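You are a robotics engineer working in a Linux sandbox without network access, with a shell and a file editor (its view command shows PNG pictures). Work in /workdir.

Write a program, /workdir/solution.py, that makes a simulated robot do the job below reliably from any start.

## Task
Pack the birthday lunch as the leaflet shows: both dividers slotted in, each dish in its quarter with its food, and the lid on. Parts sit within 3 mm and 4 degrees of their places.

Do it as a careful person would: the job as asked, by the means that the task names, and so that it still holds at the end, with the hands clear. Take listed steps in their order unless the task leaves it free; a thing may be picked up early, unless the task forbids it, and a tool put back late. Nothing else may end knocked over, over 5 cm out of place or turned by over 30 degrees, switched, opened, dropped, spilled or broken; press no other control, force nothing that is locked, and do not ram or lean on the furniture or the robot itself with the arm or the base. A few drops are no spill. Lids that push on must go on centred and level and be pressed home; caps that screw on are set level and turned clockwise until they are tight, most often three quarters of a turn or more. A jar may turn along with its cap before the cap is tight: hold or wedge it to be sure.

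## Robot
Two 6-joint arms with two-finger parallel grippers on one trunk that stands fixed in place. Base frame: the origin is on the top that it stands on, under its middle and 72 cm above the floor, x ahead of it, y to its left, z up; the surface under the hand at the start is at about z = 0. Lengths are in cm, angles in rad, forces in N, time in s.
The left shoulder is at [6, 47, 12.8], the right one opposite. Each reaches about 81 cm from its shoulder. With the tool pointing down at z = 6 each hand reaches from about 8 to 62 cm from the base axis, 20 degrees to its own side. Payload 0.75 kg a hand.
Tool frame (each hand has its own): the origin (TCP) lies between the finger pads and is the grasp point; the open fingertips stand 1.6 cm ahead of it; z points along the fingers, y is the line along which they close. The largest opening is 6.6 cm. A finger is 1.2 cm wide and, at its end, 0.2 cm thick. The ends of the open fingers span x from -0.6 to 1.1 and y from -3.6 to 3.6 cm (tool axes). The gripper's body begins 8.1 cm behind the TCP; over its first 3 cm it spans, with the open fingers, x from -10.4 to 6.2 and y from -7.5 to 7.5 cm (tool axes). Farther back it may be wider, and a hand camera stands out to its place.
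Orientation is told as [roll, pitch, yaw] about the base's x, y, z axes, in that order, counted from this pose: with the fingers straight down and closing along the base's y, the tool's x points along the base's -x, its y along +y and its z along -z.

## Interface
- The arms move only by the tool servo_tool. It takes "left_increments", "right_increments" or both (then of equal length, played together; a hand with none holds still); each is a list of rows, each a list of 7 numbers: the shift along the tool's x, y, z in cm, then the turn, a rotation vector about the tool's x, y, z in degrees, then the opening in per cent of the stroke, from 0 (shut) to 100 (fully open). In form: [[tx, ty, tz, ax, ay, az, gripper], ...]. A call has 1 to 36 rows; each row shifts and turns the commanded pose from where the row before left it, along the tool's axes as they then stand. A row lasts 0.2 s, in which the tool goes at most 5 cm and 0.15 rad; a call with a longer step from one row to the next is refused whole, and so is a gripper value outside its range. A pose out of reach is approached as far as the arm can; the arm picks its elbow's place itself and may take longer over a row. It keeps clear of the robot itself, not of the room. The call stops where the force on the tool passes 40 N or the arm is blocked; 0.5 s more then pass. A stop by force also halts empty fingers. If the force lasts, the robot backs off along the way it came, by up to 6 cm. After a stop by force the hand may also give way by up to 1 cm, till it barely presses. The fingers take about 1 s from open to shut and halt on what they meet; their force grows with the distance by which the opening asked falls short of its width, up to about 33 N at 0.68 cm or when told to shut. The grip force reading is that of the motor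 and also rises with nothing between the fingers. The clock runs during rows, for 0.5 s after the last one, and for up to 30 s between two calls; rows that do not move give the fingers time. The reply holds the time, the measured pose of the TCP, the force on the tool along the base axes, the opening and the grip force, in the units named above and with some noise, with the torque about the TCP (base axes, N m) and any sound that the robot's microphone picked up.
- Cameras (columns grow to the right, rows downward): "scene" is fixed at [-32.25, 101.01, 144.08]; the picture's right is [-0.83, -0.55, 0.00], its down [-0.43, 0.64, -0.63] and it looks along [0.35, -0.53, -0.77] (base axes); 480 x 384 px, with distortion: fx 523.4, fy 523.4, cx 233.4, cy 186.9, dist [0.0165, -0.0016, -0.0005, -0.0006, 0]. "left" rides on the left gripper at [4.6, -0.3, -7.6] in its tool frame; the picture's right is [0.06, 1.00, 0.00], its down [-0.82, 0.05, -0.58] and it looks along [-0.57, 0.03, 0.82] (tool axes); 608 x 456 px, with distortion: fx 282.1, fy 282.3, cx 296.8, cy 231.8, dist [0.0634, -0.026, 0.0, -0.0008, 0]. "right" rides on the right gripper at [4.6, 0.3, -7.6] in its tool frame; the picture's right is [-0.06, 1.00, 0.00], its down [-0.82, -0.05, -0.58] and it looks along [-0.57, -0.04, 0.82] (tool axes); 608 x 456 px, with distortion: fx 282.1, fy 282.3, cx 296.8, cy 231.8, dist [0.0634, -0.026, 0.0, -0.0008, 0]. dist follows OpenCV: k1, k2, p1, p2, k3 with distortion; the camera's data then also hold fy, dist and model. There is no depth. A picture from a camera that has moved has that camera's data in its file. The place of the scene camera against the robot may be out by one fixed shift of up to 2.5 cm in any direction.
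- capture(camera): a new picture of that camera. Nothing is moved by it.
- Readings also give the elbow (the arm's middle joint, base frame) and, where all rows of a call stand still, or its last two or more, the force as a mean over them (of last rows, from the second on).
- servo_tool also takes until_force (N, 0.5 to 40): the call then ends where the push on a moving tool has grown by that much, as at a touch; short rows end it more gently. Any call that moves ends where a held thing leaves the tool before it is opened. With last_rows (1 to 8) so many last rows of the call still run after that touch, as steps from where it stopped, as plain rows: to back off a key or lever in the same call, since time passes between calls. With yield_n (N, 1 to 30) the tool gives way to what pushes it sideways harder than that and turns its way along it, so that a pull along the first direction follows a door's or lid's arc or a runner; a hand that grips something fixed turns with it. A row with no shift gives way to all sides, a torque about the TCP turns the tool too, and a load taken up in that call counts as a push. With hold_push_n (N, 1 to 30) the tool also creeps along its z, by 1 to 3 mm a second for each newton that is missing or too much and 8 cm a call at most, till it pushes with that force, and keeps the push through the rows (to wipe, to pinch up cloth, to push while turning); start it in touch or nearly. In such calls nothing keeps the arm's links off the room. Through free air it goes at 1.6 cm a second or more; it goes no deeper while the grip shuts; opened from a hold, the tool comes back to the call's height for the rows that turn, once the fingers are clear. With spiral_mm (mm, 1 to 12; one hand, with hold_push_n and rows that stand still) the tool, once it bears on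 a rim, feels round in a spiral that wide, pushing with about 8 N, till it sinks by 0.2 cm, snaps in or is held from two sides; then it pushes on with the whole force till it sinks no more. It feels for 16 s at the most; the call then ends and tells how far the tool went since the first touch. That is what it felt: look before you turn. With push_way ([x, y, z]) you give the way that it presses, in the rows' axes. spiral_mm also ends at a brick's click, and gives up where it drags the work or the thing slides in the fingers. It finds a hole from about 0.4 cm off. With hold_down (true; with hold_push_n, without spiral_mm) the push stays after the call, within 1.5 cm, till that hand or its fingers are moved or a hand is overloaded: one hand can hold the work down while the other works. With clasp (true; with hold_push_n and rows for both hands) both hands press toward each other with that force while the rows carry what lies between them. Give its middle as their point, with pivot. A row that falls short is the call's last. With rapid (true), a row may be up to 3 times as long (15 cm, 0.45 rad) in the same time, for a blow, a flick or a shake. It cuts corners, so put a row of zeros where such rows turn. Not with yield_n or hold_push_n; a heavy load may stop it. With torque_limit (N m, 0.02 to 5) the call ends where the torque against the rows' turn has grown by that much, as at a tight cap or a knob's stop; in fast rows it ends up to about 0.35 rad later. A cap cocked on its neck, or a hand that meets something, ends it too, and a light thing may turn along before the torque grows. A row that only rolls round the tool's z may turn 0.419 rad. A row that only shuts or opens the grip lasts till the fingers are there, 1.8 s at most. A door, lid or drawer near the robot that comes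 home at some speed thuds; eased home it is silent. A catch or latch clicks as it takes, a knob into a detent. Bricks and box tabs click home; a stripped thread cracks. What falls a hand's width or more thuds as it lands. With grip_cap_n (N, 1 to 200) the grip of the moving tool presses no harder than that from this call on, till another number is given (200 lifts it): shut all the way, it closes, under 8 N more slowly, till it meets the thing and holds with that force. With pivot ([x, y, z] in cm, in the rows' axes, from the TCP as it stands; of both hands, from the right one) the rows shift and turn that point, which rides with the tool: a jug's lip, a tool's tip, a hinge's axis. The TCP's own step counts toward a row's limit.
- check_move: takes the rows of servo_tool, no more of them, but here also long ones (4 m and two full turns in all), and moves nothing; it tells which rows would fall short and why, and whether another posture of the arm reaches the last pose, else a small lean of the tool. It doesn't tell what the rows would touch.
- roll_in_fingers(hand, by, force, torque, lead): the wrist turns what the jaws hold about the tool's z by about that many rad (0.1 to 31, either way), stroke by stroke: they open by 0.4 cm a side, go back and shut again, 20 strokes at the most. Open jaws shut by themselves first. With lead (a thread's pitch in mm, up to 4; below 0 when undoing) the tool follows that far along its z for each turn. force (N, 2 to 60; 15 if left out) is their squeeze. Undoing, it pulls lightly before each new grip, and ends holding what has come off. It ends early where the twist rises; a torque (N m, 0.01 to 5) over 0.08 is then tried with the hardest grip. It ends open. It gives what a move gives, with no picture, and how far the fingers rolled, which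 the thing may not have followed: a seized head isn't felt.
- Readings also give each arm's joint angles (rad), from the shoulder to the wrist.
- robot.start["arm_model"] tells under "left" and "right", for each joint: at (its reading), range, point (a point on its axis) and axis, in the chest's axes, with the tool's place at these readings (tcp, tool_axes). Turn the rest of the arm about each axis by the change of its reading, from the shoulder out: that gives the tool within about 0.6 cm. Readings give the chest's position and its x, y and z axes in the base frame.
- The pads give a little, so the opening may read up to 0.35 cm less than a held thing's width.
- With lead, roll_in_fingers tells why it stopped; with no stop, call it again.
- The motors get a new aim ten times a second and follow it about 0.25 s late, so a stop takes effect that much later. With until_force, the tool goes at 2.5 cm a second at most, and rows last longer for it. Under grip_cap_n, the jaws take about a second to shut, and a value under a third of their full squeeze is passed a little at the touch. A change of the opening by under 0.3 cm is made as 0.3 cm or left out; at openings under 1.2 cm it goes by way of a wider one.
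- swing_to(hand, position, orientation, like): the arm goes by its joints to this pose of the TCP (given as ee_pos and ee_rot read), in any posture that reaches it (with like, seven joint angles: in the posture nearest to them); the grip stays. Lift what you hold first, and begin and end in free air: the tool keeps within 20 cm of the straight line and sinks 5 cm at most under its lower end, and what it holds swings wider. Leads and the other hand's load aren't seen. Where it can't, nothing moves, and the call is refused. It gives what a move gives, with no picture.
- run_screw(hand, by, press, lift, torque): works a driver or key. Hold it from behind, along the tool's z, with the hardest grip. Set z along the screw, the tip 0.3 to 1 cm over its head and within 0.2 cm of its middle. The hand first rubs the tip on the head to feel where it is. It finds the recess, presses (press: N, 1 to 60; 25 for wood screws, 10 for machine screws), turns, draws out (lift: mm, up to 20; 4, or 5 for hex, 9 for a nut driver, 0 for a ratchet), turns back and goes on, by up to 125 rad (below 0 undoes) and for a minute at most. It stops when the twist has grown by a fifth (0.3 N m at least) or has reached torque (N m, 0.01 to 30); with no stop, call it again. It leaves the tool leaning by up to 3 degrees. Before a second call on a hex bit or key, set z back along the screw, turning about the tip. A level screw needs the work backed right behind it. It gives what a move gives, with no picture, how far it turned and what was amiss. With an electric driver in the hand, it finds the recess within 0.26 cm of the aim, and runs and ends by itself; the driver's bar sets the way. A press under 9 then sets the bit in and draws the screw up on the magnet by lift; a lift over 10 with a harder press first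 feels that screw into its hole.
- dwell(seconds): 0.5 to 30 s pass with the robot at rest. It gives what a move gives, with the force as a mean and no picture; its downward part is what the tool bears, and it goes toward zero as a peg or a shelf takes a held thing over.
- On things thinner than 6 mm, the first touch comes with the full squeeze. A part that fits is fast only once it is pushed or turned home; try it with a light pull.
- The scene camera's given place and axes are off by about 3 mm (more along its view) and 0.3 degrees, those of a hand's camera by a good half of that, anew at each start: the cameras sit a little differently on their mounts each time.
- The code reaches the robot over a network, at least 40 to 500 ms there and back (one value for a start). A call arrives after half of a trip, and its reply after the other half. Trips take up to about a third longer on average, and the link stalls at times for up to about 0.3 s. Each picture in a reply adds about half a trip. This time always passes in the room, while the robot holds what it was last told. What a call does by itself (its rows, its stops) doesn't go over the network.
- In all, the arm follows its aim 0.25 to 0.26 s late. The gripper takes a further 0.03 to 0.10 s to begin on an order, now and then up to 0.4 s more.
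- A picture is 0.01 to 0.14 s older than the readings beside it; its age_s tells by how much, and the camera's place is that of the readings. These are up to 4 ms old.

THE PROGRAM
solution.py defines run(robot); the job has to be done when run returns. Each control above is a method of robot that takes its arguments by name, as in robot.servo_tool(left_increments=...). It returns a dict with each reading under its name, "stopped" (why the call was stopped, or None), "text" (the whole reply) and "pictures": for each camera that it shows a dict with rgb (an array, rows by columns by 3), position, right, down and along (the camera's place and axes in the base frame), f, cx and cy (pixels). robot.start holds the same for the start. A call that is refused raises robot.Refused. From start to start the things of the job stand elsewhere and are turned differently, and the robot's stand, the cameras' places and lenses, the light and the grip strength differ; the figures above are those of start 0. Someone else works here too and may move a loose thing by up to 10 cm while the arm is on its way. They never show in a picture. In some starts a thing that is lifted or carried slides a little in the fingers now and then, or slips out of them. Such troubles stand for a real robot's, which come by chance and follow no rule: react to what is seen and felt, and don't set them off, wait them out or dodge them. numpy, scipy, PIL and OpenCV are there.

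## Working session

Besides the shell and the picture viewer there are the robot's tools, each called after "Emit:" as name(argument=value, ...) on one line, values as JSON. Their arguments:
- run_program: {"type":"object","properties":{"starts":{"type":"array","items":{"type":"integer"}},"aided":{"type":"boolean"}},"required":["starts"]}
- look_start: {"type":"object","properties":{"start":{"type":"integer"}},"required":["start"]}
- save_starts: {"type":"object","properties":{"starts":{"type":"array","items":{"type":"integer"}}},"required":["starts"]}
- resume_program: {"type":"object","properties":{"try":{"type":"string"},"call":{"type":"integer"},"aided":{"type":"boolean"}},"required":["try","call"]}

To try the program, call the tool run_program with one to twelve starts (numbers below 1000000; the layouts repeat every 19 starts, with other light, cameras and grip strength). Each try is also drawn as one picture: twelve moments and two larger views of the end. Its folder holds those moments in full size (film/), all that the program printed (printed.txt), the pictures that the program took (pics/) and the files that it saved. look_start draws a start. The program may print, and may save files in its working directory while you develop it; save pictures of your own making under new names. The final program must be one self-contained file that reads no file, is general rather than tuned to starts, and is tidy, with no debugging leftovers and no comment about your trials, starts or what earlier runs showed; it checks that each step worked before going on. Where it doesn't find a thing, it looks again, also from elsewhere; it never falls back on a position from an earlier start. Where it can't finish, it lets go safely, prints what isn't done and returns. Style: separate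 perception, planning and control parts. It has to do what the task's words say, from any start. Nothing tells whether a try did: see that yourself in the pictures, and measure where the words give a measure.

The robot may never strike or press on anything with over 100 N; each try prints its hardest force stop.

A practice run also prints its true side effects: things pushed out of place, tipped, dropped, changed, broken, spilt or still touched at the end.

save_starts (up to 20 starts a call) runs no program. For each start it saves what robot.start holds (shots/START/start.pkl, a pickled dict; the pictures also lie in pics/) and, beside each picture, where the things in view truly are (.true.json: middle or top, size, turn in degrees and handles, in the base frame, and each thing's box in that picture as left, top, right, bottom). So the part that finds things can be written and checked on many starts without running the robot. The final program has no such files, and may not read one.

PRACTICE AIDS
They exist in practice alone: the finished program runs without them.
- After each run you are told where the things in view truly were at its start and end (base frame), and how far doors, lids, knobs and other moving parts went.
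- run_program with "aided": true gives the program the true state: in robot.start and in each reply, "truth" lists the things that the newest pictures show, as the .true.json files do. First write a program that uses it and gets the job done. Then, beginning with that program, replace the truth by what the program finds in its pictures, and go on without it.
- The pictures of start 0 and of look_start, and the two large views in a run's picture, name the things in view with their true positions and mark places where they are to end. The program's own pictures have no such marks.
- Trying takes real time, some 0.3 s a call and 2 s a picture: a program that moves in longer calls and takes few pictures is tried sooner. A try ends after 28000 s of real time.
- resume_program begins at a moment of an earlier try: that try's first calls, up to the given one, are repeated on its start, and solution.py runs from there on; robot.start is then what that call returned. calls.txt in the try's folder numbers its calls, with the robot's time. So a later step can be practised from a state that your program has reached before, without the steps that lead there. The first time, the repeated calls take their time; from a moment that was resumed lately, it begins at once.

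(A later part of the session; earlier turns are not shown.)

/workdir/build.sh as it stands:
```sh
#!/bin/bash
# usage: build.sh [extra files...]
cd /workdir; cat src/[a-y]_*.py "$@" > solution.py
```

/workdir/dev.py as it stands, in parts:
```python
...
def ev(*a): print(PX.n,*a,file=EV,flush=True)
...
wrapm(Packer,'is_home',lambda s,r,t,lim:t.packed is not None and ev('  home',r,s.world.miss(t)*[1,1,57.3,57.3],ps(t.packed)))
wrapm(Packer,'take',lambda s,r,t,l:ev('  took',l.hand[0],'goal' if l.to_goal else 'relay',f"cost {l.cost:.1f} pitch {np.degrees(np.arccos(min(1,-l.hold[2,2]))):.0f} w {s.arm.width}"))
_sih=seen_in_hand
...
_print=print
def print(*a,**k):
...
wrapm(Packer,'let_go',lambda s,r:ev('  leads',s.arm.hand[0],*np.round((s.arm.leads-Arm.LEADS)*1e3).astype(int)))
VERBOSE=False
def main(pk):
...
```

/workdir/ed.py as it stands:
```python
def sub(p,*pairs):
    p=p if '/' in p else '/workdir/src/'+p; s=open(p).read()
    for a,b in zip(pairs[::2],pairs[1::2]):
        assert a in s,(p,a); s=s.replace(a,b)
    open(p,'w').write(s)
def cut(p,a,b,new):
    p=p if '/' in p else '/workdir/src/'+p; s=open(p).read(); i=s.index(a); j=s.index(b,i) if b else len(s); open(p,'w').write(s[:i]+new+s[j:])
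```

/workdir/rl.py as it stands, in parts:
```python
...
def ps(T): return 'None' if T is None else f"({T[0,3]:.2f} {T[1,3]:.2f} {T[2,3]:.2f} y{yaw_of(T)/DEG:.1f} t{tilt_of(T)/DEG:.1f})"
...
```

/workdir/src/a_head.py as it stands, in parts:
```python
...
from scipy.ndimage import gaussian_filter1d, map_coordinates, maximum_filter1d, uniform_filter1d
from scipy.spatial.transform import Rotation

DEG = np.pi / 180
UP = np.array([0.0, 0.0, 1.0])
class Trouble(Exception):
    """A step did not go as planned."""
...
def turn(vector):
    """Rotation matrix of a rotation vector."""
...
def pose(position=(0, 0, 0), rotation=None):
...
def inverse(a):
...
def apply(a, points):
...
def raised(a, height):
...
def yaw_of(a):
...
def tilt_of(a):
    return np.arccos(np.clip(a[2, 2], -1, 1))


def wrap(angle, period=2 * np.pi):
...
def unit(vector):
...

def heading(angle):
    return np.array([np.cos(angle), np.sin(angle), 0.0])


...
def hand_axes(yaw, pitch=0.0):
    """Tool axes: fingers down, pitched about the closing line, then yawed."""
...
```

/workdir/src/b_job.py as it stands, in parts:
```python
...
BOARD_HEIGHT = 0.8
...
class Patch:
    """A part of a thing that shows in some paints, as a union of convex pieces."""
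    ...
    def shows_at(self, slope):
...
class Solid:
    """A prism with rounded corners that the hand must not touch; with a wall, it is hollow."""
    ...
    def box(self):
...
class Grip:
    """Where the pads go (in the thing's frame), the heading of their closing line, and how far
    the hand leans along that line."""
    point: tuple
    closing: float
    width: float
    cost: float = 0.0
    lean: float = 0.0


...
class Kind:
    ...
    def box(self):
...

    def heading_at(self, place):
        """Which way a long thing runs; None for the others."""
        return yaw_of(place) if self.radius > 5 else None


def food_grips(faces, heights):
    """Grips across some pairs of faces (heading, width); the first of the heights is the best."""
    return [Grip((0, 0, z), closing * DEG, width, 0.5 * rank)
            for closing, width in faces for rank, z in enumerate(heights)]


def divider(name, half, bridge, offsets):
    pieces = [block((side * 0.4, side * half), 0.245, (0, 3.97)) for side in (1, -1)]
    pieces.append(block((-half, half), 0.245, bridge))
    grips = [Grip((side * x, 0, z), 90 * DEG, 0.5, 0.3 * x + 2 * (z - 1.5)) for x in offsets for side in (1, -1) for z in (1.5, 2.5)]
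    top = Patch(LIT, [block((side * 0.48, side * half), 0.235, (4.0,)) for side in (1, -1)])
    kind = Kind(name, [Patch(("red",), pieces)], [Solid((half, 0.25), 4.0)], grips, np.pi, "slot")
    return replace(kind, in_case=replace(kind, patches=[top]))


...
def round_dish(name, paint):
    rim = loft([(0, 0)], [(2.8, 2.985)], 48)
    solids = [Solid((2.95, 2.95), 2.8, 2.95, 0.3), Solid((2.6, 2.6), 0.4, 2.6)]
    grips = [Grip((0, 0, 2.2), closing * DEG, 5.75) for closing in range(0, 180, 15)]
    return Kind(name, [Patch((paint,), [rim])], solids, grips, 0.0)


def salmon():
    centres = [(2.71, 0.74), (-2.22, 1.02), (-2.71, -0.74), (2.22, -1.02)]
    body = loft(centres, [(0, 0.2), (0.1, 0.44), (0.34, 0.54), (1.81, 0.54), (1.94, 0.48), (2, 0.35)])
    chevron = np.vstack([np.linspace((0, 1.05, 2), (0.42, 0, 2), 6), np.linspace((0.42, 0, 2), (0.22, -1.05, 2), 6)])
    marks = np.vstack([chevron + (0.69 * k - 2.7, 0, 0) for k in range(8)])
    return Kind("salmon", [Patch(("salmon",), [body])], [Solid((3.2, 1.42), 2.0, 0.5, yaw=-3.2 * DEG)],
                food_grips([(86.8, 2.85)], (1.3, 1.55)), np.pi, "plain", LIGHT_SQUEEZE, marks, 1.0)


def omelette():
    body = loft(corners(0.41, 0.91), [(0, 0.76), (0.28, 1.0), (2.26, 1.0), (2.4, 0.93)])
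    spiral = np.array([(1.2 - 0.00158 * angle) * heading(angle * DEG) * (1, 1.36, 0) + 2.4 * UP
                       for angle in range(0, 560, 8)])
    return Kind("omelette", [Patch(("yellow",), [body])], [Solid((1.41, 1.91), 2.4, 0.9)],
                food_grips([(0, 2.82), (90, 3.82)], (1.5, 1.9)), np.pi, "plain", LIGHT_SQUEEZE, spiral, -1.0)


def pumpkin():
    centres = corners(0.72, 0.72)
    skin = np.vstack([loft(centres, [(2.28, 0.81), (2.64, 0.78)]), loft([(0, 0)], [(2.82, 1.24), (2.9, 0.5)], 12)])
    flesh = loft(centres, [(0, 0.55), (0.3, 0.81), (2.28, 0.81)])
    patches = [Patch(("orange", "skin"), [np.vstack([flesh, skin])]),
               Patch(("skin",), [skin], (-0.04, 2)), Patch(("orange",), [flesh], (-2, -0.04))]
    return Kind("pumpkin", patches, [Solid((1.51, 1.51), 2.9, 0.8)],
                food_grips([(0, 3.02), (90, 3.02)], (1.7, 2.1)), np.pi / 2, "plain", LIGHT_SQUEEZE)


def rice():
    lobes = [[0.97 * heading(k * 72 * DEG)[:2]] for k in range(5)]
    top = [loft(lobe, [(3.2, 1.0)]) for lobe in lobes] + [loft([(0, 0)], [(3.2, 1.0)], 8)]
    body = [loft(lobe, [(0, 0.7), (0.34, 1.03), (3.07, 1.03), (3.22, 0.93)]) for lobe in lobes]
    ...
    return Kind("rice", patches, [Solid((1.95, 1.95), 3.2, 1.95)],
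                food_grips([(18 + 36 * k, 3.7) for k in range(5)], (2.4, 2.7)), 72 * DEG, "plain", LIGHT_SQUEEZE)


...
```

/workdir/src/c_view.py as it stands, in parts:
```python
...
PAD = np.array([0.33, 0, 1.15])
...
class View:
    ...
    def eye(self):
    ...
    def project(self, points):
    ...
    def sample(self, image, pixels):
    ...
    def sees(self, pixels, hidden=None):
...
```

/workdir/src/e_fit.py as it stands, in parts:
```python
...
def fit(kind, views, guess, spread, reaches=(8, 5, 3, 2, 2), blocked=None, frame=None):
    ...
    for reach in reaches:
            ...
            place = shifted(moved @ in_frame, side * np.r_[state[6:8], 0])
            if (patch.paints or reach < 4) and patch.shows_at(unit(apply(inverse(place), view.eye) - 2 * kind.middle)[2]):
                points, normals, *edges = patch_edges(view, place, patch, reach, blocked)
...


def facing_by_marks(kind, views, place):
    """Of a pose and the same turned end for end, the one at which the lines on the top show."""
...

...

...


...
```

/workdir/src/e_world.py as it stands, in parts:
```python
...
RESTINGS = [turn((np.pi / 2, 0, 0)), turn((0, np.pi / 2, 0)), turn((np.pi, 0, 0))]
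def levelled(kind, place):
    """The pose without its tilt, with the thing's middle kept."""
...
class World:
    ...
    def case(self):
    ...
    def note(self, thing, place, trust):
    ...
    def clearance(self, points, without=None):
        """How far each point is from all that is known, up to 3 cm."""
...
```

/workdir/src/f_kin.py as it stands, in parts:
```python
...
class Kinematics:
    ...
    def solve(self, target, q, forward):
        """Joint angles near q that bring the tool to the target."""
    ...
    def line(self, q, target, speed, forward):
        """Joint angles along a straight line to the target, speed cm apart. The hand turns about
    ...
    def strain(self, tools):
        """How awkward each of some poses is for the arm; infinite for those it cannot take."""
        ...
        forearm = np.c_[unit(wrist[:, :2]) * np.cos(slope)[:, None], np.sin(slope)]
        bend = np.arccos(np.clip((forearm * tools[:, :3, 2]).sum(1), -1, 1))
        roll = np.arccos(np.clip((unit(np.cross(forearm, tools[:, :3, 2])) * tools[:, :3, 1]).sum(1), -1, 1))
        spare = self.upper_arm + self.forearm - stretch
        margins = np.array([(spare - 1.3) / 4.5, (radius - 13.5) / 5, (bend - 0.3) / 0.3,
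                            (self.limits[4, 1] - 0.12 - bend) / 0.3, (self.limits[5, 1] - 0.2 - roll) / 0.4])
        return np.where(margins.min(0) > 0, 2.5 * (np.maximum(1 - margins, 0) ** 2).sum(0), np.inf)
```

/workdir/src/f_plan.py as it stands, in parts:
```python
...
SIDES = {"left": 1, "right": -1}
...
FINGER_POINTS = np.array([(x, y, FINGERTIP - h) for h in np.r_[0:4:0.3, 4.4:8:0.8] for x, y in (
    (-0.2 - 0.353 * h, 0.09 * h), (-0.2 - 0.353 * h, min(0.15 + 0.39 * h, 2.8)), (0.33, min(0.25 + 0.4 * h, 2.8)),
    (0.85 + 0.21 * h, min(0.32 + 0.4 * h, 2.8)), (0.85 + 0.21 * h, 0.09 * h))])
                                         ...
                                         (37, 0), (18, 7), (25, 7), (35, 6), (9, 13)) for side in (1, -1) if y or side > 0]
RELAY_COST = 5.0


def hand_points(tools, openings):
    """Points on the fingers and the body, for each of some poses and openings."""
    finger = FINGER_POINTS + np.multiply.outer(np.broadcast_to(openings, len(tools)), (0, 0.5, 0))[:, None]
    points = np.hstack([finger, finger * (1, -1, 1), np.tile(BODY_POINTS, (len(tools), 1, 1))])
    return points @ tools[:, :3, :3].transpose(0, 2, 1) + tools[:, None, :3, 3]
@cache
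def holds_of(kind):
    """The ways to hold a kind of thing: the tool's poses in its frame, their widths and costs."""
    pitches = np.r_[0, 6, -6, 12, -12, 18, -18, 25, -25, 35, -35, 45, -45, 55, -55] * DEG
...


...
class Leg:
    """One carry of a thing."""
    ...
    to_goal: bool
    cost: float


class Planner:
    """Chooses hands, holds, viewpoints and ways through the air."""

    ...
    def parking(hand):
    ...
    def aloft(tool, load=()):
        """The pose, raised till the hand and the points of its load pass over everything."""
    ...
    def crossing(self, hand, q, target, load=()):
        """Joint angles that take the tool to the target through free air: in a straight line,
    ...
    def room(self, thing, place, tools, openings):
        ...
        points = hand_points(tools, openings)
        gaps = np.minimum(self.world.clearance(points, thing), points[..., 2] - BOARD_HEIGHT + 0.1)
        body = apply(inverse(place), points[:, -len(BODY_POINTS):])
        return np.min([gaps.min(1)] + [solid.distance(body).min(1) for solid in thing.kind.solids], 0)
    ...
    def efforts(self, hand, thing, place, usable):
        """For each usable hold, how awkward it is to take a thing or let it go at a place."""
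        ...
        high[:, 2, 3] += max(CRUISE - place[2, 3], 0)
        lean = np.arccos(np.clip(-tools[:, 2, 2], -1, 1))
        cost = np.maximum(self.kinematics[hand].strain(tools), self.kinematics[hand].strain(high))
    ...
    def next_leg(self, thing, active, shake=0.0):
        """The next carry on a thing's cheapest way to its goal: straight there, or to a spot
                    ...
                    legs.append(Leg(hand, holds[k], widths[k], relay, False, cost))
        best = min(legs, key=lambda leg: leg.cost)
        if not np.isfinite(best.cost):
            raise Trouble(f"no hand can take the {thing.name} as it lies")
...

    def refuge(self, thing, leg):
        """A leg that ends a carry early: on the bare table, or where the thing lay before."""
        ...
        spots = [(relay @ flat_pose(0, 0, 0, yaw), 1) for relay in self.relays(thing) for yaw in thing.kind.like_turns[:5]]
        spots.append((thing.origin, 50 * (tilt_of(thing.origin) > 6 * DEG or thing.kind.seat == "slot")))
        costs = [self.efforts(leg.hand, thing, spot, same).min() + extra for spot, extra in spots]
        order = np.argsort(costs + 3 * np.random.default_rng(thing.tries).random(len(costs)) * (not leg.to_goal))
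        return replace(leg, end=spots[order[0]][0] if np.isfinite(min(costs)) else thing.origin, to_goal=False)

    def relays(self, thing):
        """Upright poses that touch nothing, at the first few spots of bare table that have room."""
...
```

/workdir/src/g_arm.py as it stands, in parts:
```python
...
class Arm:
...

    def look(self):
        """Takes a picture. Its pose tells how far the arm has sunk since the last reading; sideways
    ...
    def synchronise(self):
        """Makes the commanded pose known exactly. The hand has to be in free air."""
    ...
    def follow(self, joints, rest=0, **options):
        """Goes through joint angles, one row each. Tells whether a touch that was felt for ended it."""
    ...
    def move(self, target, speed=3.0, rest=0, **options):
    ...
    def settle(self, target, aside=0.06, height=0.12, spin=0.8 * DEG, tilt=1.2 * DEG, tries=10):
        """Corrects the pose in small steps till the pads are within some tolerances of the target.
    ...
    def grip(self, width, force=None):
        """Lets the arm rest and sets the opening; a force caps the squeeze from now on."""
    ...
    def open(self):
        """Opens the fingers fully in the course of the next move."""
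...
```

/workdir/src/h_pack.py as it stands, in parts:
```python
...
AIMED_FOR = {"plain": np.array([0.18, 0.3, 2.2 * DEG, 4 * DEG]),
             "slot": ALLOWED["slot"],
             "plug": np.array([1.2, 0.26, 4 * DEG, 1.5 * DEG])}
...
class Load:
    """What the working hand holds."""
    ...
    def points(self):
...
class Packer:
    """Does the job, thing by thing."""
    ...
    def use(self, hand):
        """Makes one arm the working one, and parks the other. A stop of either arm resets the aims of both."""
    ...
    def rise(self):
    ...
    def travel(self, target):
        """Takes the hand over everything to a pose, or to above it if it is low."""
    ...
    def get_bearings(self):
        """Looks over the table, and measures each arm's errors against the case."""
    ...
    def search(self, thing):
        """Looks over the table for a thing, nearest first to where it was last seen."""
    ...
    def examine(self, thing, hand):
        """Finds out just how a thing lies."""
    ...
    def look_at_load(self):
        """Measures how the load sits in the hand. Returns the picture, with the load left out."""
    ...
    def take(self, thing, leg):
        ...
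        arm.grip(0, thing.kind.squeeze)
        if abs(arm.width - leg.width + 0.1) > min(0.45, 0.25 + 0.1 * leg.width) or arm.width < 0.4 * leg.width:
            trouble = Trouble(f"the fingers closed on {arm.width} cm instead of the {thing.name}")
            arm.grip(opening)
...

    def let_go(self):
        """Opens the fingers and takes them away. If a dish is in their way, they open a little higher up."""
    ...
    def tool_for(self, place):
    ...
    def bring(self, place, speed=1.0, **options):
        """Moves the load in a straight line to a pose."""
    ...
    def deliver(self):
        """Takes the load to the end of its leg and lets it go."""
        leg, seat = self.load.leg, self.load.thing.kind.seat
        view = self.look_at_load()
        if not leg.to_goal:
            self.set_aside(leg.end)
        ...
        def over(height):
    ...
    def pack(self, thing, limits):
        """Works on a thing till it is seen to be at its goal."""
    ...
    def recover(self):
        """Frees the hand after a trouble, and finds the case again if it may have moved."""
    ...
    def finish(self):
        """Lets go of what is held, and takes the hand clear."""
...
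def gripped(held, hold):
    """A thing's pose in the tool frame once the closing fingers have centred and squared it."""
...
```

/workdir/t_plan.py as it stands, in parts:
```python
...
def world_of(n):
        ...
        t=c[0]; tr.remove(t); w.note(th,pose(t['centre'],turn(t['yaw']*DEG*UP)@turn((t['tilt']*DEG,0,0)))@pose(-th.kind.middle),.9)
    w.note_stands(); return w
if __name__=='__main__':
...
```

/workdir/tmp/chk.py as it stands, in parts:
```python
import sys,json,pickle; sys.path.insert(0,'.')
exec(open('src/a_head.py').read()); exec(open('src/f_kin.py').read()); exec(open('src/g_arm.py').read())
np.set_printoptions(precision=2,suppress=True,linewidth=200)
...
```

```bash
cd /workdir && cat > tmp/e.py <<'EOF'
from ed import *
sub('a_head.py','from scipy.spatial.transform','from scipy.spatial.distance import cdist\nfrom scipy.spatial.transform')
sub('f_kin.py','''        roll = np.arccos(np.clip((unit(np.cross(forearm, tools[:, :3, 2])) * tools[:, :3, 1]).sum(1), -1, 1))
''','''        hinge = unit(np.cross(forearm, tools[:, :3, 2]))
        twist, roll = angle_between(hinge, unit(np.cross(UP, forearm))), angle_between(hinge, tools[:, :3, 1])
''','''        bend = np.arccos(np.clip((forearm * tools[:, :3, 2]).sum(1), -1, 1))
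''','''        bend = angle_between(forearm, tools[:, :3, 2])
''','''(radius - 13.5) / 5, (bend - 0.3) / 0.3,
''','''(radius - 13.5) / 5, (1.9 - twist) / 0.6, (bend - 0.3) / 0.3,
''')
sub('a_head.py','''def heading(angle):''','''def angle_between(a, b):
    """The angles between unit vectors."""
    return np.arccos(np.clip((a * b).sum(-1), -1, 1))


def heading(angle):''','''    return np.arccos(np.clip(a[2, 2], -1, 1))''','''    return angle_between(a[:3, 2], UP)''')
sub('f_plan.py','lean = np.arccos(np.clip(-tools[:, 2, 2], -1, 1))','lean = angle_between(tools[:, :3, 2], -UP)')

# ---- grips for things that have fallen over
sub('b_job.py','''    """Where the pads go (in the thing's frame), the heading of their closing line, and how far
    the hand leans along that line."""''','''    """Where the pads go (in the thing's frame), the heading of their closing line, and how far
    the hand leans along that line: by a right angle or two, for a thing that has fallen over."""''',
'''def food_grips(faces, heights):
    """Grips across some pairs of faces (heading, width); the first of the heights is the best."""
    return [Grip((0, 0, z), closing * DEG, width, 0.5 * rank)
            for closing, width in faces for rank, z in enumerate(heights)]
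''','''def food_grips(faces, heights, low, offsets=(0,)):
    """Grips across some pairs of faces (heading, width): from above, best at the first of the heights,
    and from below, at a low one."""
    levels = [(z, 0.5 * rank, 0) for rank, z in enumerate(heights)] + [(low, 0, np.pi)]
    return [Grip((x, 0, z), closing * DEG, width, cost + 3 * abs(x), lean)
            for closing, width in faces for z, cost, lean in levels for x in offsets]


def side_grips(offsets, aside, height):
    """Grips across the height of a long thing that lies on its side."""
    return [Grip((end * x, side * aside, height / 2), 90 * DEG, height, 0.3 * x, side * 90 * DEG)
            for x in offsets for end, side in itertools.product((1, -1), repeat=2)]
''','''    grips = [Grip((side * x, 0, z), 90 * DEG, 0.5, 0.3 * x + 2 * (z - 1.5)) for x in offsets for side in (1, -1) for z in (1.5, 2.5)]
''','''    grips = [Grip((end * x, 0, z), 90 * DEG, 0.5, 0.3 * x + 2 * (z - 1.5))
             for x in offsets for end in (1, -1) for z in (1.5, 2.5)] + side_grips((2.0, 4.0), 0.22, 4.0)
''','''for side in (1, -1)]
    kind = Kind(name, [Patch((paint,), [rim])], solids, grips, np.pi)''','''for side in (1, -1)]
    grips += [Grip((end * 2.6, 0, 0.9), 90 * DEG, 5.45, 0.0, np.pi) for end in (1, -1)]
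    kind = Kind(name, [Patch((paint,), [rim])], solids, grips, np.pi)''',
'''for closing in range(0, 180, 15)]
''','''for closing in range(0, 180, 15)]
    grips += [Grip((0, 0, 1.2), closing * DEG, 5.55, 0.0, np.pi) for closing in range(0, 180, 30)]
''','''    return Kind("salmon", [Patch(("salmon",), [body])], [Solid((3.2, 1.42), 2.0, 0.5, yaw=-3.2 * DEG)],
                food_grips([(86.8, 2.85)], (1.3, 1.55)), np.pi,''','''    grips = food_grips([(86.8, 2.85)], (1.3, 1.55), 0.8, (0, 1.7, -1.7)) + side_grips((1.7,), 0.3, 2.0)
    return Kind("salmon", [Patch(("salmon",), [body])], [Solid((3.2, 1.42), 2.0, 0.5, yaw=-3.2 * DEG)],
                grips, np.pi,''','(1.5, 1.9))','(1.5, 1.9), 1.0)','(1.7, 2.1))','(1.7, 2.1), 1.1)','(2.4, 2.7))','(2.4, 2.7), 1.1)')

# ---- which way up
cut('e_fit.py','def facing_by_marks','CELL = ','''FAINT_MARKS = 0.8


def facing_by_marks(kind, views, place):
    """Of a pose and the same turned end for end or upside down, the one that the lines on the top
    bear out best. A top that faces the eye and shows no lines counts against a pose."""
    shades = [view.rgb[..., 1:].mean(2) for view in views]
    ridges = [kind.mark_shade * (cv2.GaussianBlur(shade, (0, 0), 0.8) - cv2.GaussianBlur(shade, (0, 0), 2.5))
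              for shade in shades]

    def evidence(option):
        total = 0.0
        for view, ridge in zip(views, ridges):
            if kind.slope_to(option, view.eye) > 0.2:
                nearby = [view.project(apply(option, kind.marks + (x, y, 0)))
                          for x, y in itertools.product((-0.06, 0, 0.06), repeat=2)]
                total += max(np.mean((np.clip(view.sample(ridge, pixels), 0, 8) - FAINT_MARKS) * view.sees(pixels))
                             for pixels in nearby)
        return total

    yaw = kind.solids[0].yaw
    axes = (0 * UP, UP, heading(yaw), heading(yaw + np.pi / 2))
    return max((place @ pose(kind.middle, turn(np.pi * axis)) @ pose(-kind.middle) for axis in axes), key=evidence)


''')
sub('e_fit.py','patch.shows_at(unit(apply(inverse(place), view.eye) - 2 * kind.middle)[2])','patch.shows_at(kind.slope_to(place, view.eye))')
sub('b_job.py','''    def heading_at(self, place):''','''    def slope_to(self, place, eye):
        """The sine of an eye's elevation over the top."""
        return unit(apply(inverse(place), eye) - self.height * UP)[2]

    def heading_at(self, place):''')

# ---- planning a hand-over
sub('f_plan.py','''RELAY_COST = 5.0
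''','''RELAY_COST = 5.0

# Where the hands meet to pass a thing on, and attitudes to choose from for that.
MEETING = np.array([24.0, 0.0, 19.0])
ATTITUDES = Rotation.random(2000, random_state=0).as_matrix()
PASSING_GAP = 1.3
''','''    cost: float


class Planner''','''    cost: float
    then: "Leg" = None   # the other hand's leg, if that takes the thing over in the air


class Planner''','''        gaps = np.minimum(self.world.clearance(points, thing), points[..., 2] - BOARD_HEIGHT + 0.1)
''','''        floor = min(BOARD_HEIGHT, apply(place, thing.kind.box)[:, 2].max() - 0.6)
        gaps = np.minimum(self.world.clearance(points, thing), points[..., 2] - floor + 0.1)
''','''        best = min(legs, key=lambda leg: leg.cost)
''','''        if not any(np.isfinite(leg.cost) for leg in legs):
            legs += [self.passing(thing.kind, giver, taker, takes[giver]) for giver, taker in itertools.permutations(SIDES)]
        best = min(legs, key=lambda leg: leg.cost)
''','''    def refuge(self, thing, leg):''','''    def passing(self, kind, giver, taker, takes):
        """A leg that ends in the air, where the other hand takes a thing over from its upper side."""
        holds, widths, costs = holds_of(kind)
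        lean = angle_between(holds[:, :3, 2], -UP)
        firsts, seconds = np.argsort(takes)[:30], np.flatnonzero(lean < 50 * DEG)
        places = np.array([pose(MEETING - attitude @ kind.middle, attitude) for attitude in ATTITUDES])
        gives = self.reaching_across(giver, places[:, None] @ holds[firsts]) + takes[firsts]
        gets = self.reaching_across(taker, places[:, None] @ holds[seconds]) + (costs + (lean / (24 * DEG)) ** 2)[seconds]
        hands = [hand_points(holds[chosen], widths[chosen] + PASSING_GAP) for chosen in (firsts, seconds)]
        crowding = np.array([[hands_crowding(first, second) for second in hands[1]] for first in hands[0]])
        total = gives[:, :, None] + gets[:, None] + crowding
        place, first, second = np.unravel_index(total.argmin(), total.shape)
        then = Leg(taker, holds[seconds[second]], widths[seconds[second]], None, False, 0.0)
        return Leg(giver, holds[firsts[first]], widths[firsts[first]], places[place], False, total.min(), then)

    def reaching_across(self, hand, tools):
        """How awkward some poses are for a hand that has to point toward the other one's side."""
        across = -SIDES[hand] * tools[..., 1, 2]
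        cost = self.kinematics[hand].strain(tools.reshape(-1, 4, 4)).reshape(across.shape)
        return np.where(across > 0.3, cost + 4 * (1 - across), np.inf)

    def refuge(self, thing, leg):''','''@cache
def holds_of''','''def hands_crowding(first, second):
    """The cost of two hands, given by their points, being so near each other."""
    margins = np.where(np.arange(len(first)) < 2 * len(FINGER_POINTS), 0.25, 2.0)
    gap = (cdist(first, second) - margins - margins[:, None]).min()
    return 16 * max(0.7 - gap, 0) ** 2 if gap > 0 else np.inf


@cache
def holds_of''')
cut('f_plan.py','''        spots.append((thing.origin, 50''','''        costs = [self.efforts''','''        spots.append((thing.origin, 50 * (tilt_of(thing.origin) > 6 * DEG or thing.kind.seat == "slot")))
        spots.append((thing.last, 60))
''')
sub('f_plan.py','''        return replace(leg, end=spots[order[0]][0] if np.isfinite(min(costs)) else thing.origin, to_goal=False)''',
'''        end = spots[order[0]][0] if np.isfinite(min(costs)) else thing.origin
        return replace(leg, end=end, to_goal=False, then=None)''')

# ---- control
sub('h_pack.py','''        if abs(arm.width - leg.width + 0.1) > min(0.45, 0.25 + 0.1 * leg.width) or arm.width < 0.4 * leg.width:
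''','''        if not arm.holds(leg.width):
''','''    def let_go(self):''','''    def pass_on(self):
        """Lets the other hand take the load over in the air."""
        giver, load, leg = self.arm, self.load, self.load.leg.then
        taker = self.arms[leg.hand]
        self.travel(self.tool_for(load.leg.end))
        place = giver.tool @ load.held
        taker.synchronise()
        try:
            taker.open()
            taker.follow(self.planner.crossing(leg.hand, taker.q, place @ leg.hold @ pose(-8 * UP)), 1)
            taker.grip(leg.width + 2 * PASSING_GAP)
            taker.move(place @ leg.hold, 1.0)
            taker.settle(place @ leg.hold, 0.15, 0.15, tries=4)
            taker.grip(0, load.thing.kind.squeeze)
            if not taker.holds(leg.width):
                raise Trouble(f"the other hand did not get hold of the {load.thing.name}")
            held = gripped(inverse(taker.tool) @ giver.tool @ load.held, leg.hold)
            self.arm, self.load = taker, Load(load.thing, self.planner.refuge(load.thing, leg), held, taker.width)
        finally:
            self.withdraw(*((giver, load.width) if self.arm is taker else (taker, leg.width)))
        self.travel(self.tool_for(self.load.leg.end))

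    def withdraw(self, arm, width):
        """Opens a hand that is at the other one's load, backs it off and parks it."""
        arm.grip(width + 2 * PASSING_GAP)
        arm.move(arm.tool @ pose(-8 * UP), 1.5)
        arm.follow(self.planner.crossing(arm.hand, arm.q, self.planner.parking(arm.hand)), 1)

    def let_go(self):''','''        leg, seat = self.load.leg, self.load.thing.kind.seat
        view = self.look_at_load()
''','''        if self.load.leg.then:
            self.look_at_load()
            self.pass_on()
        leg, seat = self.load.leg, self.load.thing.kind.seat
        view = self.look_at_load()
''')
sub('g_arm.py','''    def look(self):''','''    def holds(self, width):
        """Whether the shut fingers have met something of this width."""
        return abs(self.width - width + 0.1) <= min(0.45, 0.25 + 0.1 * width) and self.width >= 0.4 * width

    def look(self):''')
EOF
./py tmp/e.py && sed -i 's/w.note_stands(); return w/return w/' t_plan.py && cat > tmp/t.py <<'EOF'
from t_plan import *
from rl import ps
for n in (0,6):
    w=world_of(n); pl=Planner(w); t0=time.time()
    for th in w.things[:-1]:
        if th.place is None: continue
        up=th.place
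        for nm,R in (('side',RESTINGS[0]),('down',RESTINGS[2])):
            if nm=='down' and 'divider' in th.name or nm=='side' and 'dish' in th.name: continue
            k=th.kind; rise=np.ptp(k.box@R[2])/2; m=apply(up,k.middle)
            if 'divider' in th.name: m=np.array([12,-12.,0]); lev=0
            else: lev=up[2,3]
            T=pose((m[0],m[1],lev+rise),turn(yaw_of(up)*UP)@R)@pose(-k.middle); w.note(th,T,.9); t0=time.time()
            try:
                leg=pl.next_leg(th,'left'); s=f"{leg.hand} cost {leg.cost:.1f} goal {leg.to_goal} take lean {angle_between((T@leg.hold)[:3,2],-UP)/DEG:.0f}"
                if leg.then:
                    A,B=leg.end@leg.hold,leg.end@leg.then.hold; kA,kB=pl.kinematics[leg.hand],pl.kinematics[leg.then.hand]
                    s+=f" zA {A[:3,2]} zB {B[:3,2]} pads {apply(leg.hold,PAD)} {apply(leg.then.hold,PAD)} B lean {angle_between(leg.then.hold[:3,2],-UP)/DEG:.0f}"
                    for h,kk,a,b in ((leg.hand,kA,pl.aloft(T@leg.hold),A),(leg.then.hand,kB,pl.parking(leg.then.hand),B@pose(-8*UP))):
                        try:
                            q=kk.solve(a,kk.at,kk.forward); q=wrap(q); J=pl.crossing(h,q,b); s+=f" q{J[-1,3:]}"
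                        except Trouble as e: s+=' '+str(e)
                    th.origin=up; r=pl.refuge(th,leg.then); s+=' '+ps(r.end)
            except Trouble as e: s=str(e)
            print(n,th.name,nm,s,f'{time.time()-t0:.1f}s')
        w.note(th,w.case@th.goal,.9)
EOF
./py tmp/t.py
```

```text
0 long divider side right cost 6.1 goal False take lean 6 zA [-0.13  0.78 -0.62] zB [-0.17 -0.66 -0.73] pads [-4.    0.22  2.  ] [1.5 0.  1.5] B lean 18 q[1.   0.79 0.71] q[ 0.65  1.08 -2.45] (11.50 5.00 0.00 y60.0 t0.0) 2.1s
0 short divider side right cost 6.0 goal False take lean 6 zA [-0.4   0.69 -0.61] zB [-0.3  -0.74 -0.6 ] pads [-2.    0.22  2.  ] [3.2 0.  1.5] B lean 18 q[0.99 1.13 0.92] q[ 0.94  1.14 -2.44] (11.50 5.00 0.00 y60.0 t0.0) 3.8s
0 pink dish down left cost 4.1 goal False take lean 12 zA [-0.66 -0.75 -0.06] zB [ 0.65  0.64 -0.41] pads [0.  0.  1.2] [0.  0.  2.2] B lean 18 q[ 1.54  1.5  -1.79] q[-1.38  0.77  1.27] (11.50 -18.00 0.00 y30.0 t0.0) 6.3s
0 white dish down left cost 4.2 goal False take lean 6 zA [ 0.62 -0.63 -0.47] zB [-0.64  0.76  0.1 ] pads [0.  0.  1.2] [0.  0.  2.2] B lean 18 q[-1.38  0.56  2.09] q[1.57 1.73 0.52] (11.50 -10.00 0.00 y0.0 t0.0) 5.5s
0 green dish down left cost 3.3 goal False take lean 25 zA [-0.01 -0.9  -0.44] zB [-0.21  0.9  -0.38] pads [2.6 0.  0.9] [ 0.   -2.75  1.7 ] B lean 25 q[1.38 0.55 1.87] q[ 1.37  1.03 -1.53] (11.50 -18.00 0.00 y0.0 t0.0) 1.1s
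0 blue dish down left cost 3.3 goal False take lean 25 zA [-0.01 -0.9  -0.44] zB [-0.21  0.9  -0.38] pads [2.6 0.  0.9] [ 0.   -2.75  1.7 ] B lean 25 q[1.38 0.55 1.87] q[ 1.37  1.03 -1.53] (11.50 -18.00 0.00 y0.0 t0.0) 1.2s
0 omelette side no hand can take the omelette as it lies 3.4s
0 omelette down left cost 4.6 goal False take lean 6 zA [ 0.61 -0.62 -0.5 ] zB [-0.73  0.66  0.2 ] pads [0. 0. 1.] [0.  0.  1.5] B lean 18 q[-1.27  0.57  0.47] q[1.59 1.86 1.4 ] (11.50 5.00 0.00 y-120.0 t0.0) 3.7s
0 omelette side left cost 13.6 goal False take lean 45 2.1s
0 omelette down left cost 4.4 goal False take lean 12 zA [ 0.64 -0.62 -0.45] zB [-0.73  0.66  0.17] pads [0. 0. 1.] [0.  0.  1.5] B lean 12 q[-1.42  0.61  1.05] q[1.58 1.86 1.83] (11.50 -10.00 0.00 y-30.0 t0.0) 3.6s
0 salmon side left cost 4.2 goal False take lean 25 zA [-0.44 -0.7  -0.55] zB [-0.49  0.8  -0.36] pads [-1.7  0.3  1. ] [0.  0.  1.3] B lean 18 q[ 1.05  1.16 -2.5 ] q[1.26 1.36 0.98] (11.50 0.00 0.00 y-30.0 t0.0) 5.6s
0 salmon down left cost 14.7 goal False take lean 0 zA [-0.77 -0.63  0.07] zB [ 0.71  0.6  -0.37] pads [1.7 0.  0.8] [-1.7  0.   1.3] B lean 18 q[1.56 1.7  1.02] q[-1.38  0.89  1.82] (9.00 9.00 0.00 y120.0 t0.0) 5.4s
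0 rice side left cost 11.7 goal True take lean 57 1.5s
0 rice down left cost 4.3 goal False take lean 12 zA [ 0.67 -0.62 -0.41] zB [-0.7   0.71  0.08] pads [0.  0.  1.1] [0.  0.  2.4] B lean 12 q[-1.53  0.64  2.37] q[1.53 1.78 0.2 ] (11.50 -18.00 0.00 y144.0 t0.0) 5.6s
0 pumpkin side left cost 3.3 goal False take lean 35 zA [-0.14 -0.89 -0.43] zB [-0.05  0.88 -0.48] pads [0.  0.  1.1] [0.  0.  1.7] B lean 6 q[1.47 0.71 1.39] q[1.21 0.75 0.17] (11.50 0.00 0.00 y-30.0 t0.0) 2.5s
0 pumpkin down left cost 4.4 goal False take lean 12 zA [ 0.63 -0.63 -0.44] zB [-0.71  0.7   0.08] pads [0.  0.  1.1] [0.  0.  1.7] B lean 18 q[-1.47  0.59 -0.36] q[1.53 1.77 0.36] (11.50 5.00 0.00 y60.0 t0.0) 2.3s
6 long divider side right cost 6.1 goal False take lean 6 zA [-0.13  0.78 -0.62] zB [-0.17 -0.66 -0.73] pads [-4.    0.22  2.  ] [1.5 0.  1.5] B lean 18 q[1.   0.79 0.71] q[ 0.65  1.08 -2.45] (9.00 9.00 0.00 y120.0 t0.0) 2.0s
6 short divider side right cost 6.0 goal False take lean 6 zA [-0.4   0.69 -0.61] zB [-0.3  -0.74 -0.6 ] pads [-2.    0.22  2.  ] [3.2 0.  1.5] B lean 18 q[0.99 1.13 0.92] q[ 0.94  1.14 -2.44] (11.50 10.00 0.00 y120.0 t0.0) 4.0s
6 pink dish down left cost 4.2 goal False take lean 6 zA [ 0.62 -0.63 -0.47] zB [-0.64  0.76  0.1 ] pads [0.  0.  1.2] [0.  0.  2.2] B lean 18 q[-1.38  0.56  2.09] q[1.57 1.73 0.52] (11.50 -5.00 0.00 y15.0 t0.0) 6.0s
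6 white dish down left cost 4.2 goal False take lean 6 zA [ 0.62 -0.63 -0.47] zB [-0.64  0.76  0.1 ] pads [0.  0.  1.2] [0.  0.  2.2] B lean 18 q[-1.38  0.56  2.09] q[1.57 1.73 0.52] (11.50 -5.00 0.00 y15.0 t0.0) 5.9s
6 green dish down left cost 3.4 goal False take lean 18 zA [-0.08 -0.94 -0.33] zB [-0.12  0.92 -0.38] pads [-2.6  0.   0.9] [0.   2.75 1.7 ] B lean 25 q[ 1.61  0.69 -1.52] q[ 1.43  0.92 -1.49] (11.50 -10.00 0.00 y-90.0 t0.0) 1.2s
6 blue dish down left cost 3.3 goal False take lean 25 zA [-0.01 -0.9  -0.44] zB [-0.21  0.9  -0.38] pads [2.6 0.  0.9] [ 0.   -2.75  1.7 ] B lean 25 q[1.38 0.55 1.87] q[ 1.37  1.03 -1.53] (11.50 5.00 0.00 y-30.0 t0.0) 1.2s
6 omelette side left cost 3.3 goal False take lean 35 zA [-0.14 -0.89 -0.43] zB [-0.05  0.88 -0.48] pads [0. 0. 1.] [0.  0.  1.5] B lean 6 q[1.46 0.71 1.4 ] q[1.21 0.75 0.17] (11.50 0.00 0.00 y-30.0 t0.0) 3.5s
6 omelette down left cost 5.7 goal False take lean 6 zA [-0.7  -0.71  0.07] zB [ 0.72  0.58 -0.37] pads [0. 0. 1.] [0.  0.  1.5] B lean 18 q[1.62 1.62 2.52] q[-1.42  0.91  1.84] (11.50 -10.00 0.00 y150.0 t0.0) 3.7s
6 omelette side right cost 11.7 goal True take lean 45 1.8s
6 omelette down left cost 5.2 goal False take lean 0 zA [-0.73 -0.68  0.06] zB [ 0.61  0.63 -0.47] pads [0. 0. 1.] [0.  0.  1.5] B lean 25 q[ 1.59  1.65 -0.46] q[-1.21  0.71  1.67] (9.00 9.00 0.00 y-120.0 t0.0) 3.5s
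6 salmon side left cost 4.2 goal False take lean 25 zA [-0.44 -0.7  -0.55] zB [-0.49  0.8  -0.36] pads [-1.7  0.3  1. ] [0.  0.  1.3] B lean 18 q[ 1.05  1.16 -2.5 ] q[1.26 1.36 0.98] (11.50 0.00 0.00 y-30.0 t0.0) 5.0s
6 salmon down left cost 14.7 goal False take lean 0 zA [-0.77 -0.63  0.07] zB [ 0.71  0.6  -0.37] pads [1.7 0.  0.8] [-1.7  0.   1.3] B lean 18 q[1.56 1.7  1.02] q[-1.38  0.89  1.82] (9.00 9.00 0.00 y120.0 t0.0) 5.0s
6 rice side left cost 10.1 goal True take lean 57 1.2s
6 rice down left cost 4.3 goal False take lean 12 zA [ 0.66 -0.62 -0.44] zB [-0.71  0.69  0.11] pads [0.  0.  1.1] [0.  0.  2.4] B lean 12 q[-1.48  0.62 -2.01] q[1.54 1.81 1.54] (11.50 -18.00 0.00 y144.0 t0.0) 5.5s
6 pumpkin side left cost 14.7 goal False take lean 45 0.5s
6 pumpkin down left cost 4.4 goal False take lean 12 zA [ 0.63 -0.63 -0.44] zB [-0.71  0.7   0.08] pads [0.  0.  1.1] [0.  0.  1.7] B lean 18 q[-1.47  0.59 -0.36] q[1.53 1.77 0.36] (11.50 5.00 0.00 y60.0 t0.0) 2.3s
```

```bash
cd /workdir && cat > tmp/e.py <<'EOF'
from ed import *
sub('f_plan.py','[24.0, 0.0, 19.0]','[24.0, 0.0, 20.0]','Rotation.random(2000','Rotation.random(1500','np.argsort(takes)[:30], np.flatnonzero(lean < 50 * DEG)','np.argsort(takes)[:20], np.flatnonzero(lean < 28 * DEG)',
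'np.where(across > 0.3, cost','np.where((across > 0.3) & (tools[..., 2, 2] < 0.1), cost')
sub('/workdir/dev.py',"VERBOSE=False",'''_po=Packer.pass_on
def _pass(s):
    g=s.arm; n=PX.n; ev('  passing',g.hand[0])
    try: _po(s)
    finally: ev('  passed',s.arm.hand[0],'w',s.arm.width)
Packer.pass_on=_pass
VERBOSE=False''',"'goal' if l.to_goal else 'relay'","'goal' if l.to_goal else 'pass' if l.then else 'relay'")
EOF
./py tmp/e.py; cat > x6.py <<'EOF'
def tumble(pk,th,want,roll=False):
    """dev only: puts a thing down turned over"""
    pl=pk.planner; k=th.kind; holds,widths,costs=holds_of(k); every=np.ones(len(holds),bool); best=(1e9,)
    place=pk.world.place(th); spots=[r for r in pl.relays(th)]; spots=list({tuple(r[:2,3]):r for r in spots}.values())
    for hand in SIDES:
        take=pl.efforts(hand,th,place,every)+costs
        for i in np.argsort(take)[:150]:
            if not np.isfinite(take[i]): break
            for r in spots[:5]:
                axes=np.array([hand_axes(y*DEG,0 if roll else p*DEG)@turn((p*DEG*roll,0,0)) for y in range(0,360,30) for p in (-56,-45,45,56)])
                R=axes@holds[i][:3,:3].T; P=np.tile(np.eye(4),(len(R),1,1)); P[:,:3,:3]=R
                P[:,:3,3]=r[:3,3]-R@k.middle; P[:,2,3]-=np.array([apply(p,k.box)[:,2].min() for p in P])-0.5
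                tools=P@holds[i]; pts=hand_points(tools,widths[i]+1.5); up=np.maximum(0.4-pts[...,2].min(1),0); P[:,2,3]+=up; tools=P@holds[i]
                hi=tools.copy(); hi[:,2,3]+=8
                c=0.15*take[i]+pl.kinematics[hand].strain(tools)+pl.kinematics[hand].strain(hi)+0.3*np.abs(np.arccos(np.clip(R[:,2,2],-1,1))/DEG-want)+up
                for j in np.argsort(c)[:3]:
                    if c[j]<best[0] and pk.world.clearance(hand_points(tools[j:j+1],5.),th).min()>0.8 and pk.world.clearance(apply(P[j],k.box),th).min()>1: best=(c[j],Leg(hand,holds[i],widths[i],P[j],False,0))
    leg=best[1]; ev('TUMBLE',th.name,ps(leg.end))
    if leg.hand!=pk.arm.hand: pk.examine(th,leg.hand); pk.use(leg.hand)
    th.origin=th.place if th.origin is None else th.origin
    pk.take(th,leg); pk.travel(pk.tool_for(leg.end)); pk.bring(leg.end,1.0); pk.arm.grip(min(leg.width+2,6.6)); pk.load=None; pk.rise()
    f=levelled(k,leg.end); th.last=raised(f,0.6-f[2,3])
def see(pk,th):
    for i in range(5):
        try:
            if th.place is None: pk.search(th)
            return pk.examine(th,pk.arm.hand)
        except Trouble as e: print(th.name,e); th.tries+=1
def main(pk):
    pk.get_bearings(); y=round(pk.world.case[1,3]); _print('case y',y)
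    for idx,want in PLAN(y):
        th=pk.world.things[idx]
        try:
            see(pk,th)
            for rep in range(3):
                if tilt_of(th.place)/DEG>want-25: break
                try: tumble(pk,th,want,th.kind.seat=='slot' or idx==8 and want==90)
                except Trouble as e: print('tumble failed',e); pk.recover()
                see(pk,th)
            ev('RESCUE',th.name); th.tries=0
            pk.pack(th,AIMED_FOR)
        except Trouble as e: print('GAVE UP',e)
    pk.finish()
MOST_TRIES=7
def PLAN(y): return [(0,90),(1,90),(2,180),(4,180),(6,180)]
EOF
./build.sh dev.py x6.py && ./py -c "import solution" && rm -f events.txt
```

```text
(no output)
```

Emit:
run_program(starts=[0,1], aided=true)

```text
start 0: the program ran to its end; ended at 80 s after 37 calls; force stops 0; side effects: none; picture: runs/032_start0/film.png
truly, at the start (base frame, cm): lacquer lunch case middle [27.2, -3.6, 2.8], turned -88.0 degrees; long divider middle [29.5, -20.0, 2.8], turned 0.0 degrees; short divider middle [29.5, -24.4, 2.8], turned 0.0 degrees; blue oblong dish middle [44.2, 35.3, 1.8], turned -102.0 degrees; green oblong dish middle [41.6, 23.1, 1.8], turned -102.0 degrees; white round dish middle [35.4, 33.1, 2.2], turned -102.0 degrees; pink round dish middle [32.8, 20.8, 2.2], turned -102.0 degrees; grilled salmon piece middle [25.5, 39.8, 1.8], turned -102.0 degrees; omelette slice middle [22.4, 39.8, 2.0], turned 169.0 degrees; omelette slice middle [19.3, 25.5, 2.0], turned 138.0 degrees; simmered pumpkin piece middle [32.0, 41.5, 2.3], turned -102.0 degrees; moulded rice middle [26.6, 31.4, 2.4], turned -156.0 degrees; lacquer lid middle [30.5, -38.5, 1.5], turned 0.0 degrees; divider stand middle [29.5, -22.2, 1.0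], turned 0.0 degrees; birthday lunch leaflet middle [56.2, -1.8, 13.3], turned -92.0 degrees; cypress serving board middle [33.0, 29.5, 0.4], turned -102.0 degrees
truly, at the end (base frame, cm): lacquer lunch case middle [27.2, -3.6, 2.8], turned -88.0 degrees; long divider middle [29.5, -20.0, 2.8], turned 0.0 degrees; short divider middle [29.5, -24.4, 2.8], turned 0.0 degrees; blue oblong dish middle [44.2, 35.3, 1.8], turned -102.0 degrees; green oblong dish middle [41.6, 23.1, 1.8], turned -102.0 degrees; white round dish middle [35.4, 33.1, 2.2], turned -102.0 degrees; pink round dish middle [32.8, 20.8, 2.2], turned -102.0 degrees; grilled salmon piece middle [25.5, 39.8, 1.8], turned -102.0 degrees; omelette slice middle [22.4, 39.8, 2.0], turned 169.0 degrees; simmered pumpkin piece middle [32.0, 41.5, 2.3], turned -102.0 degrees; moulded rice middle [26.6, 31.4, 2.4], turned -156.0 degrees; lacquer lid middle [30.5, -38.5, 1.5], turned 0.0 degrees; divider stand middle [29.5, -22.2, 1.0], turned 0.0 degrees; birthday lunch leaflet middle [56.2, -1.8, 13.3], turned -92.0 degrees
case y -4
Traceback (most recent call last):
  File "solution.py", line 2252, in run
    try: main(PK)
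         ~~~~^^^^
  File "solution.py", line 2293, in main
    try: tumble(pk,th,want,th.kind.seat=='slot' or idx==8 and want==90)
         ~~~~~~^^^^^^^^^^^^^^^^^^^^^^^^^^^^^^^^^^^^^^^^^^^^^^^^^^^^^^^^
  File "solution.py", line 2274, in tumble
    leg=best[1]; ev('TUMBLE',th.name,ps(leg.end))
        ~~~~^^^
IndexError: tuple index out of range

calls 37 t 79.6

start 1: the program ran to its end; ended at 1149 s after 561 calls; force stops 0; side effects: none; picture: runs/032_start1/film.png
truly, at the start (base frame, cm): lacquer lunch case middle [26.6, -18.3, 2.8], turned -95.0 degrees; long divider middle [28.4, -34.9, 2.8], turned 1.0 degrees; short divider middle [28.5, -39.3, 2.8], turned 1.0 degrees; blue oblong dish middle [44.2, 20.3, 1.8], turned -102.0 degrees; green oblong dish middle [41.6, 8.1, 1.8], turned -102.0 degrees; white round dish middle [35.4, 18.1, 2.2], turned -102.0 degrees; pink round dish middle [32.8, 5.8, 2.2], turned -102.0 degrees; grilled salmon piece middle [25.5, 24.8, 1.8], turned -102.0 degrees; omelette slice middle [23.0, 26.9, 2.0], turned 169.0 degrees; omelette slice middle [8.9, 4.2, 1.2], turned 155.0 degrees; simmered pumpkin piece middle [37.1, 24.2, 2.3], turned 166.0 degrees; moulded rice middle [28.5, 12.6, 2.4], turned -102.0 degrees; lacquer lid middle [30.5, -53.5, 1.5], turned 0.0 degrees; cypress serving board middle [33.0, 14.5, 0.4], turned -102.0 degrees; birthday lunch leaflet middle [56.8, -15.8, 13.3], turned -91.0 degrees; divider stand middle [28.5, -37.1, 1.0], turned 1.0 degrees
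truly, at the end (base frame, cm): lacquer lunch case middle [26.7, -18.3, 2.8], turned -94.0 degrees; long divider middle [26.6, -18.3, 2.6], turned 86.0 degrees; short divider middle [26.6, -18.3, 2.6], turned 176.0 degrees; blue oblong dish middle [44.2, 20.3, 1.8], turned -102.0 degrees; green oblong dish middle [21.4, -23.5, 1.6], turned -95.0 degrees; white round dish middle [35.4, 18.1, 2.2], turned -102.0 degrees; pink round dish middle [22.4, -12.1, 2.0], turned 107.0 degrees; grilled salmon piece middle [25.5, 24.8, 1.8], turned -102.0 degrees; omelette slice middle [23.0, 26.9, 2.0], turned 169.0 degrees; omelette slice middle [21.2, -25.7, 2.2], turned -95.0 degrees; simmered pumpkin piece middle [37.1, 24.2, 2.3], turned 166.0 degrees; moulded rice middle [28.5, 12.6, 2.4], turned -102.0 degrees; lacquer lid middle [30.5, -53.5, 1.5], turned 0.0 degrees; divider stand middle [28.5, -37.1, 1.0], turned 1.0 degrees; cypress serving board middle [33.0, 14.5, 0.4], turned -102.0 degrees; birthday lunch leaflet middle [56.8, -15.8, 13.3], turned -91.0 degrees
case y -18
tumble failed the long divider is no longer where it was
tumble failed the long divider is no longer where it was
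tumble failed the long divider is no longer where it was
tumble failed the right arm did not follow its path
tumble failed the right arm did not follow its path
calls 561 t 1148.8
```

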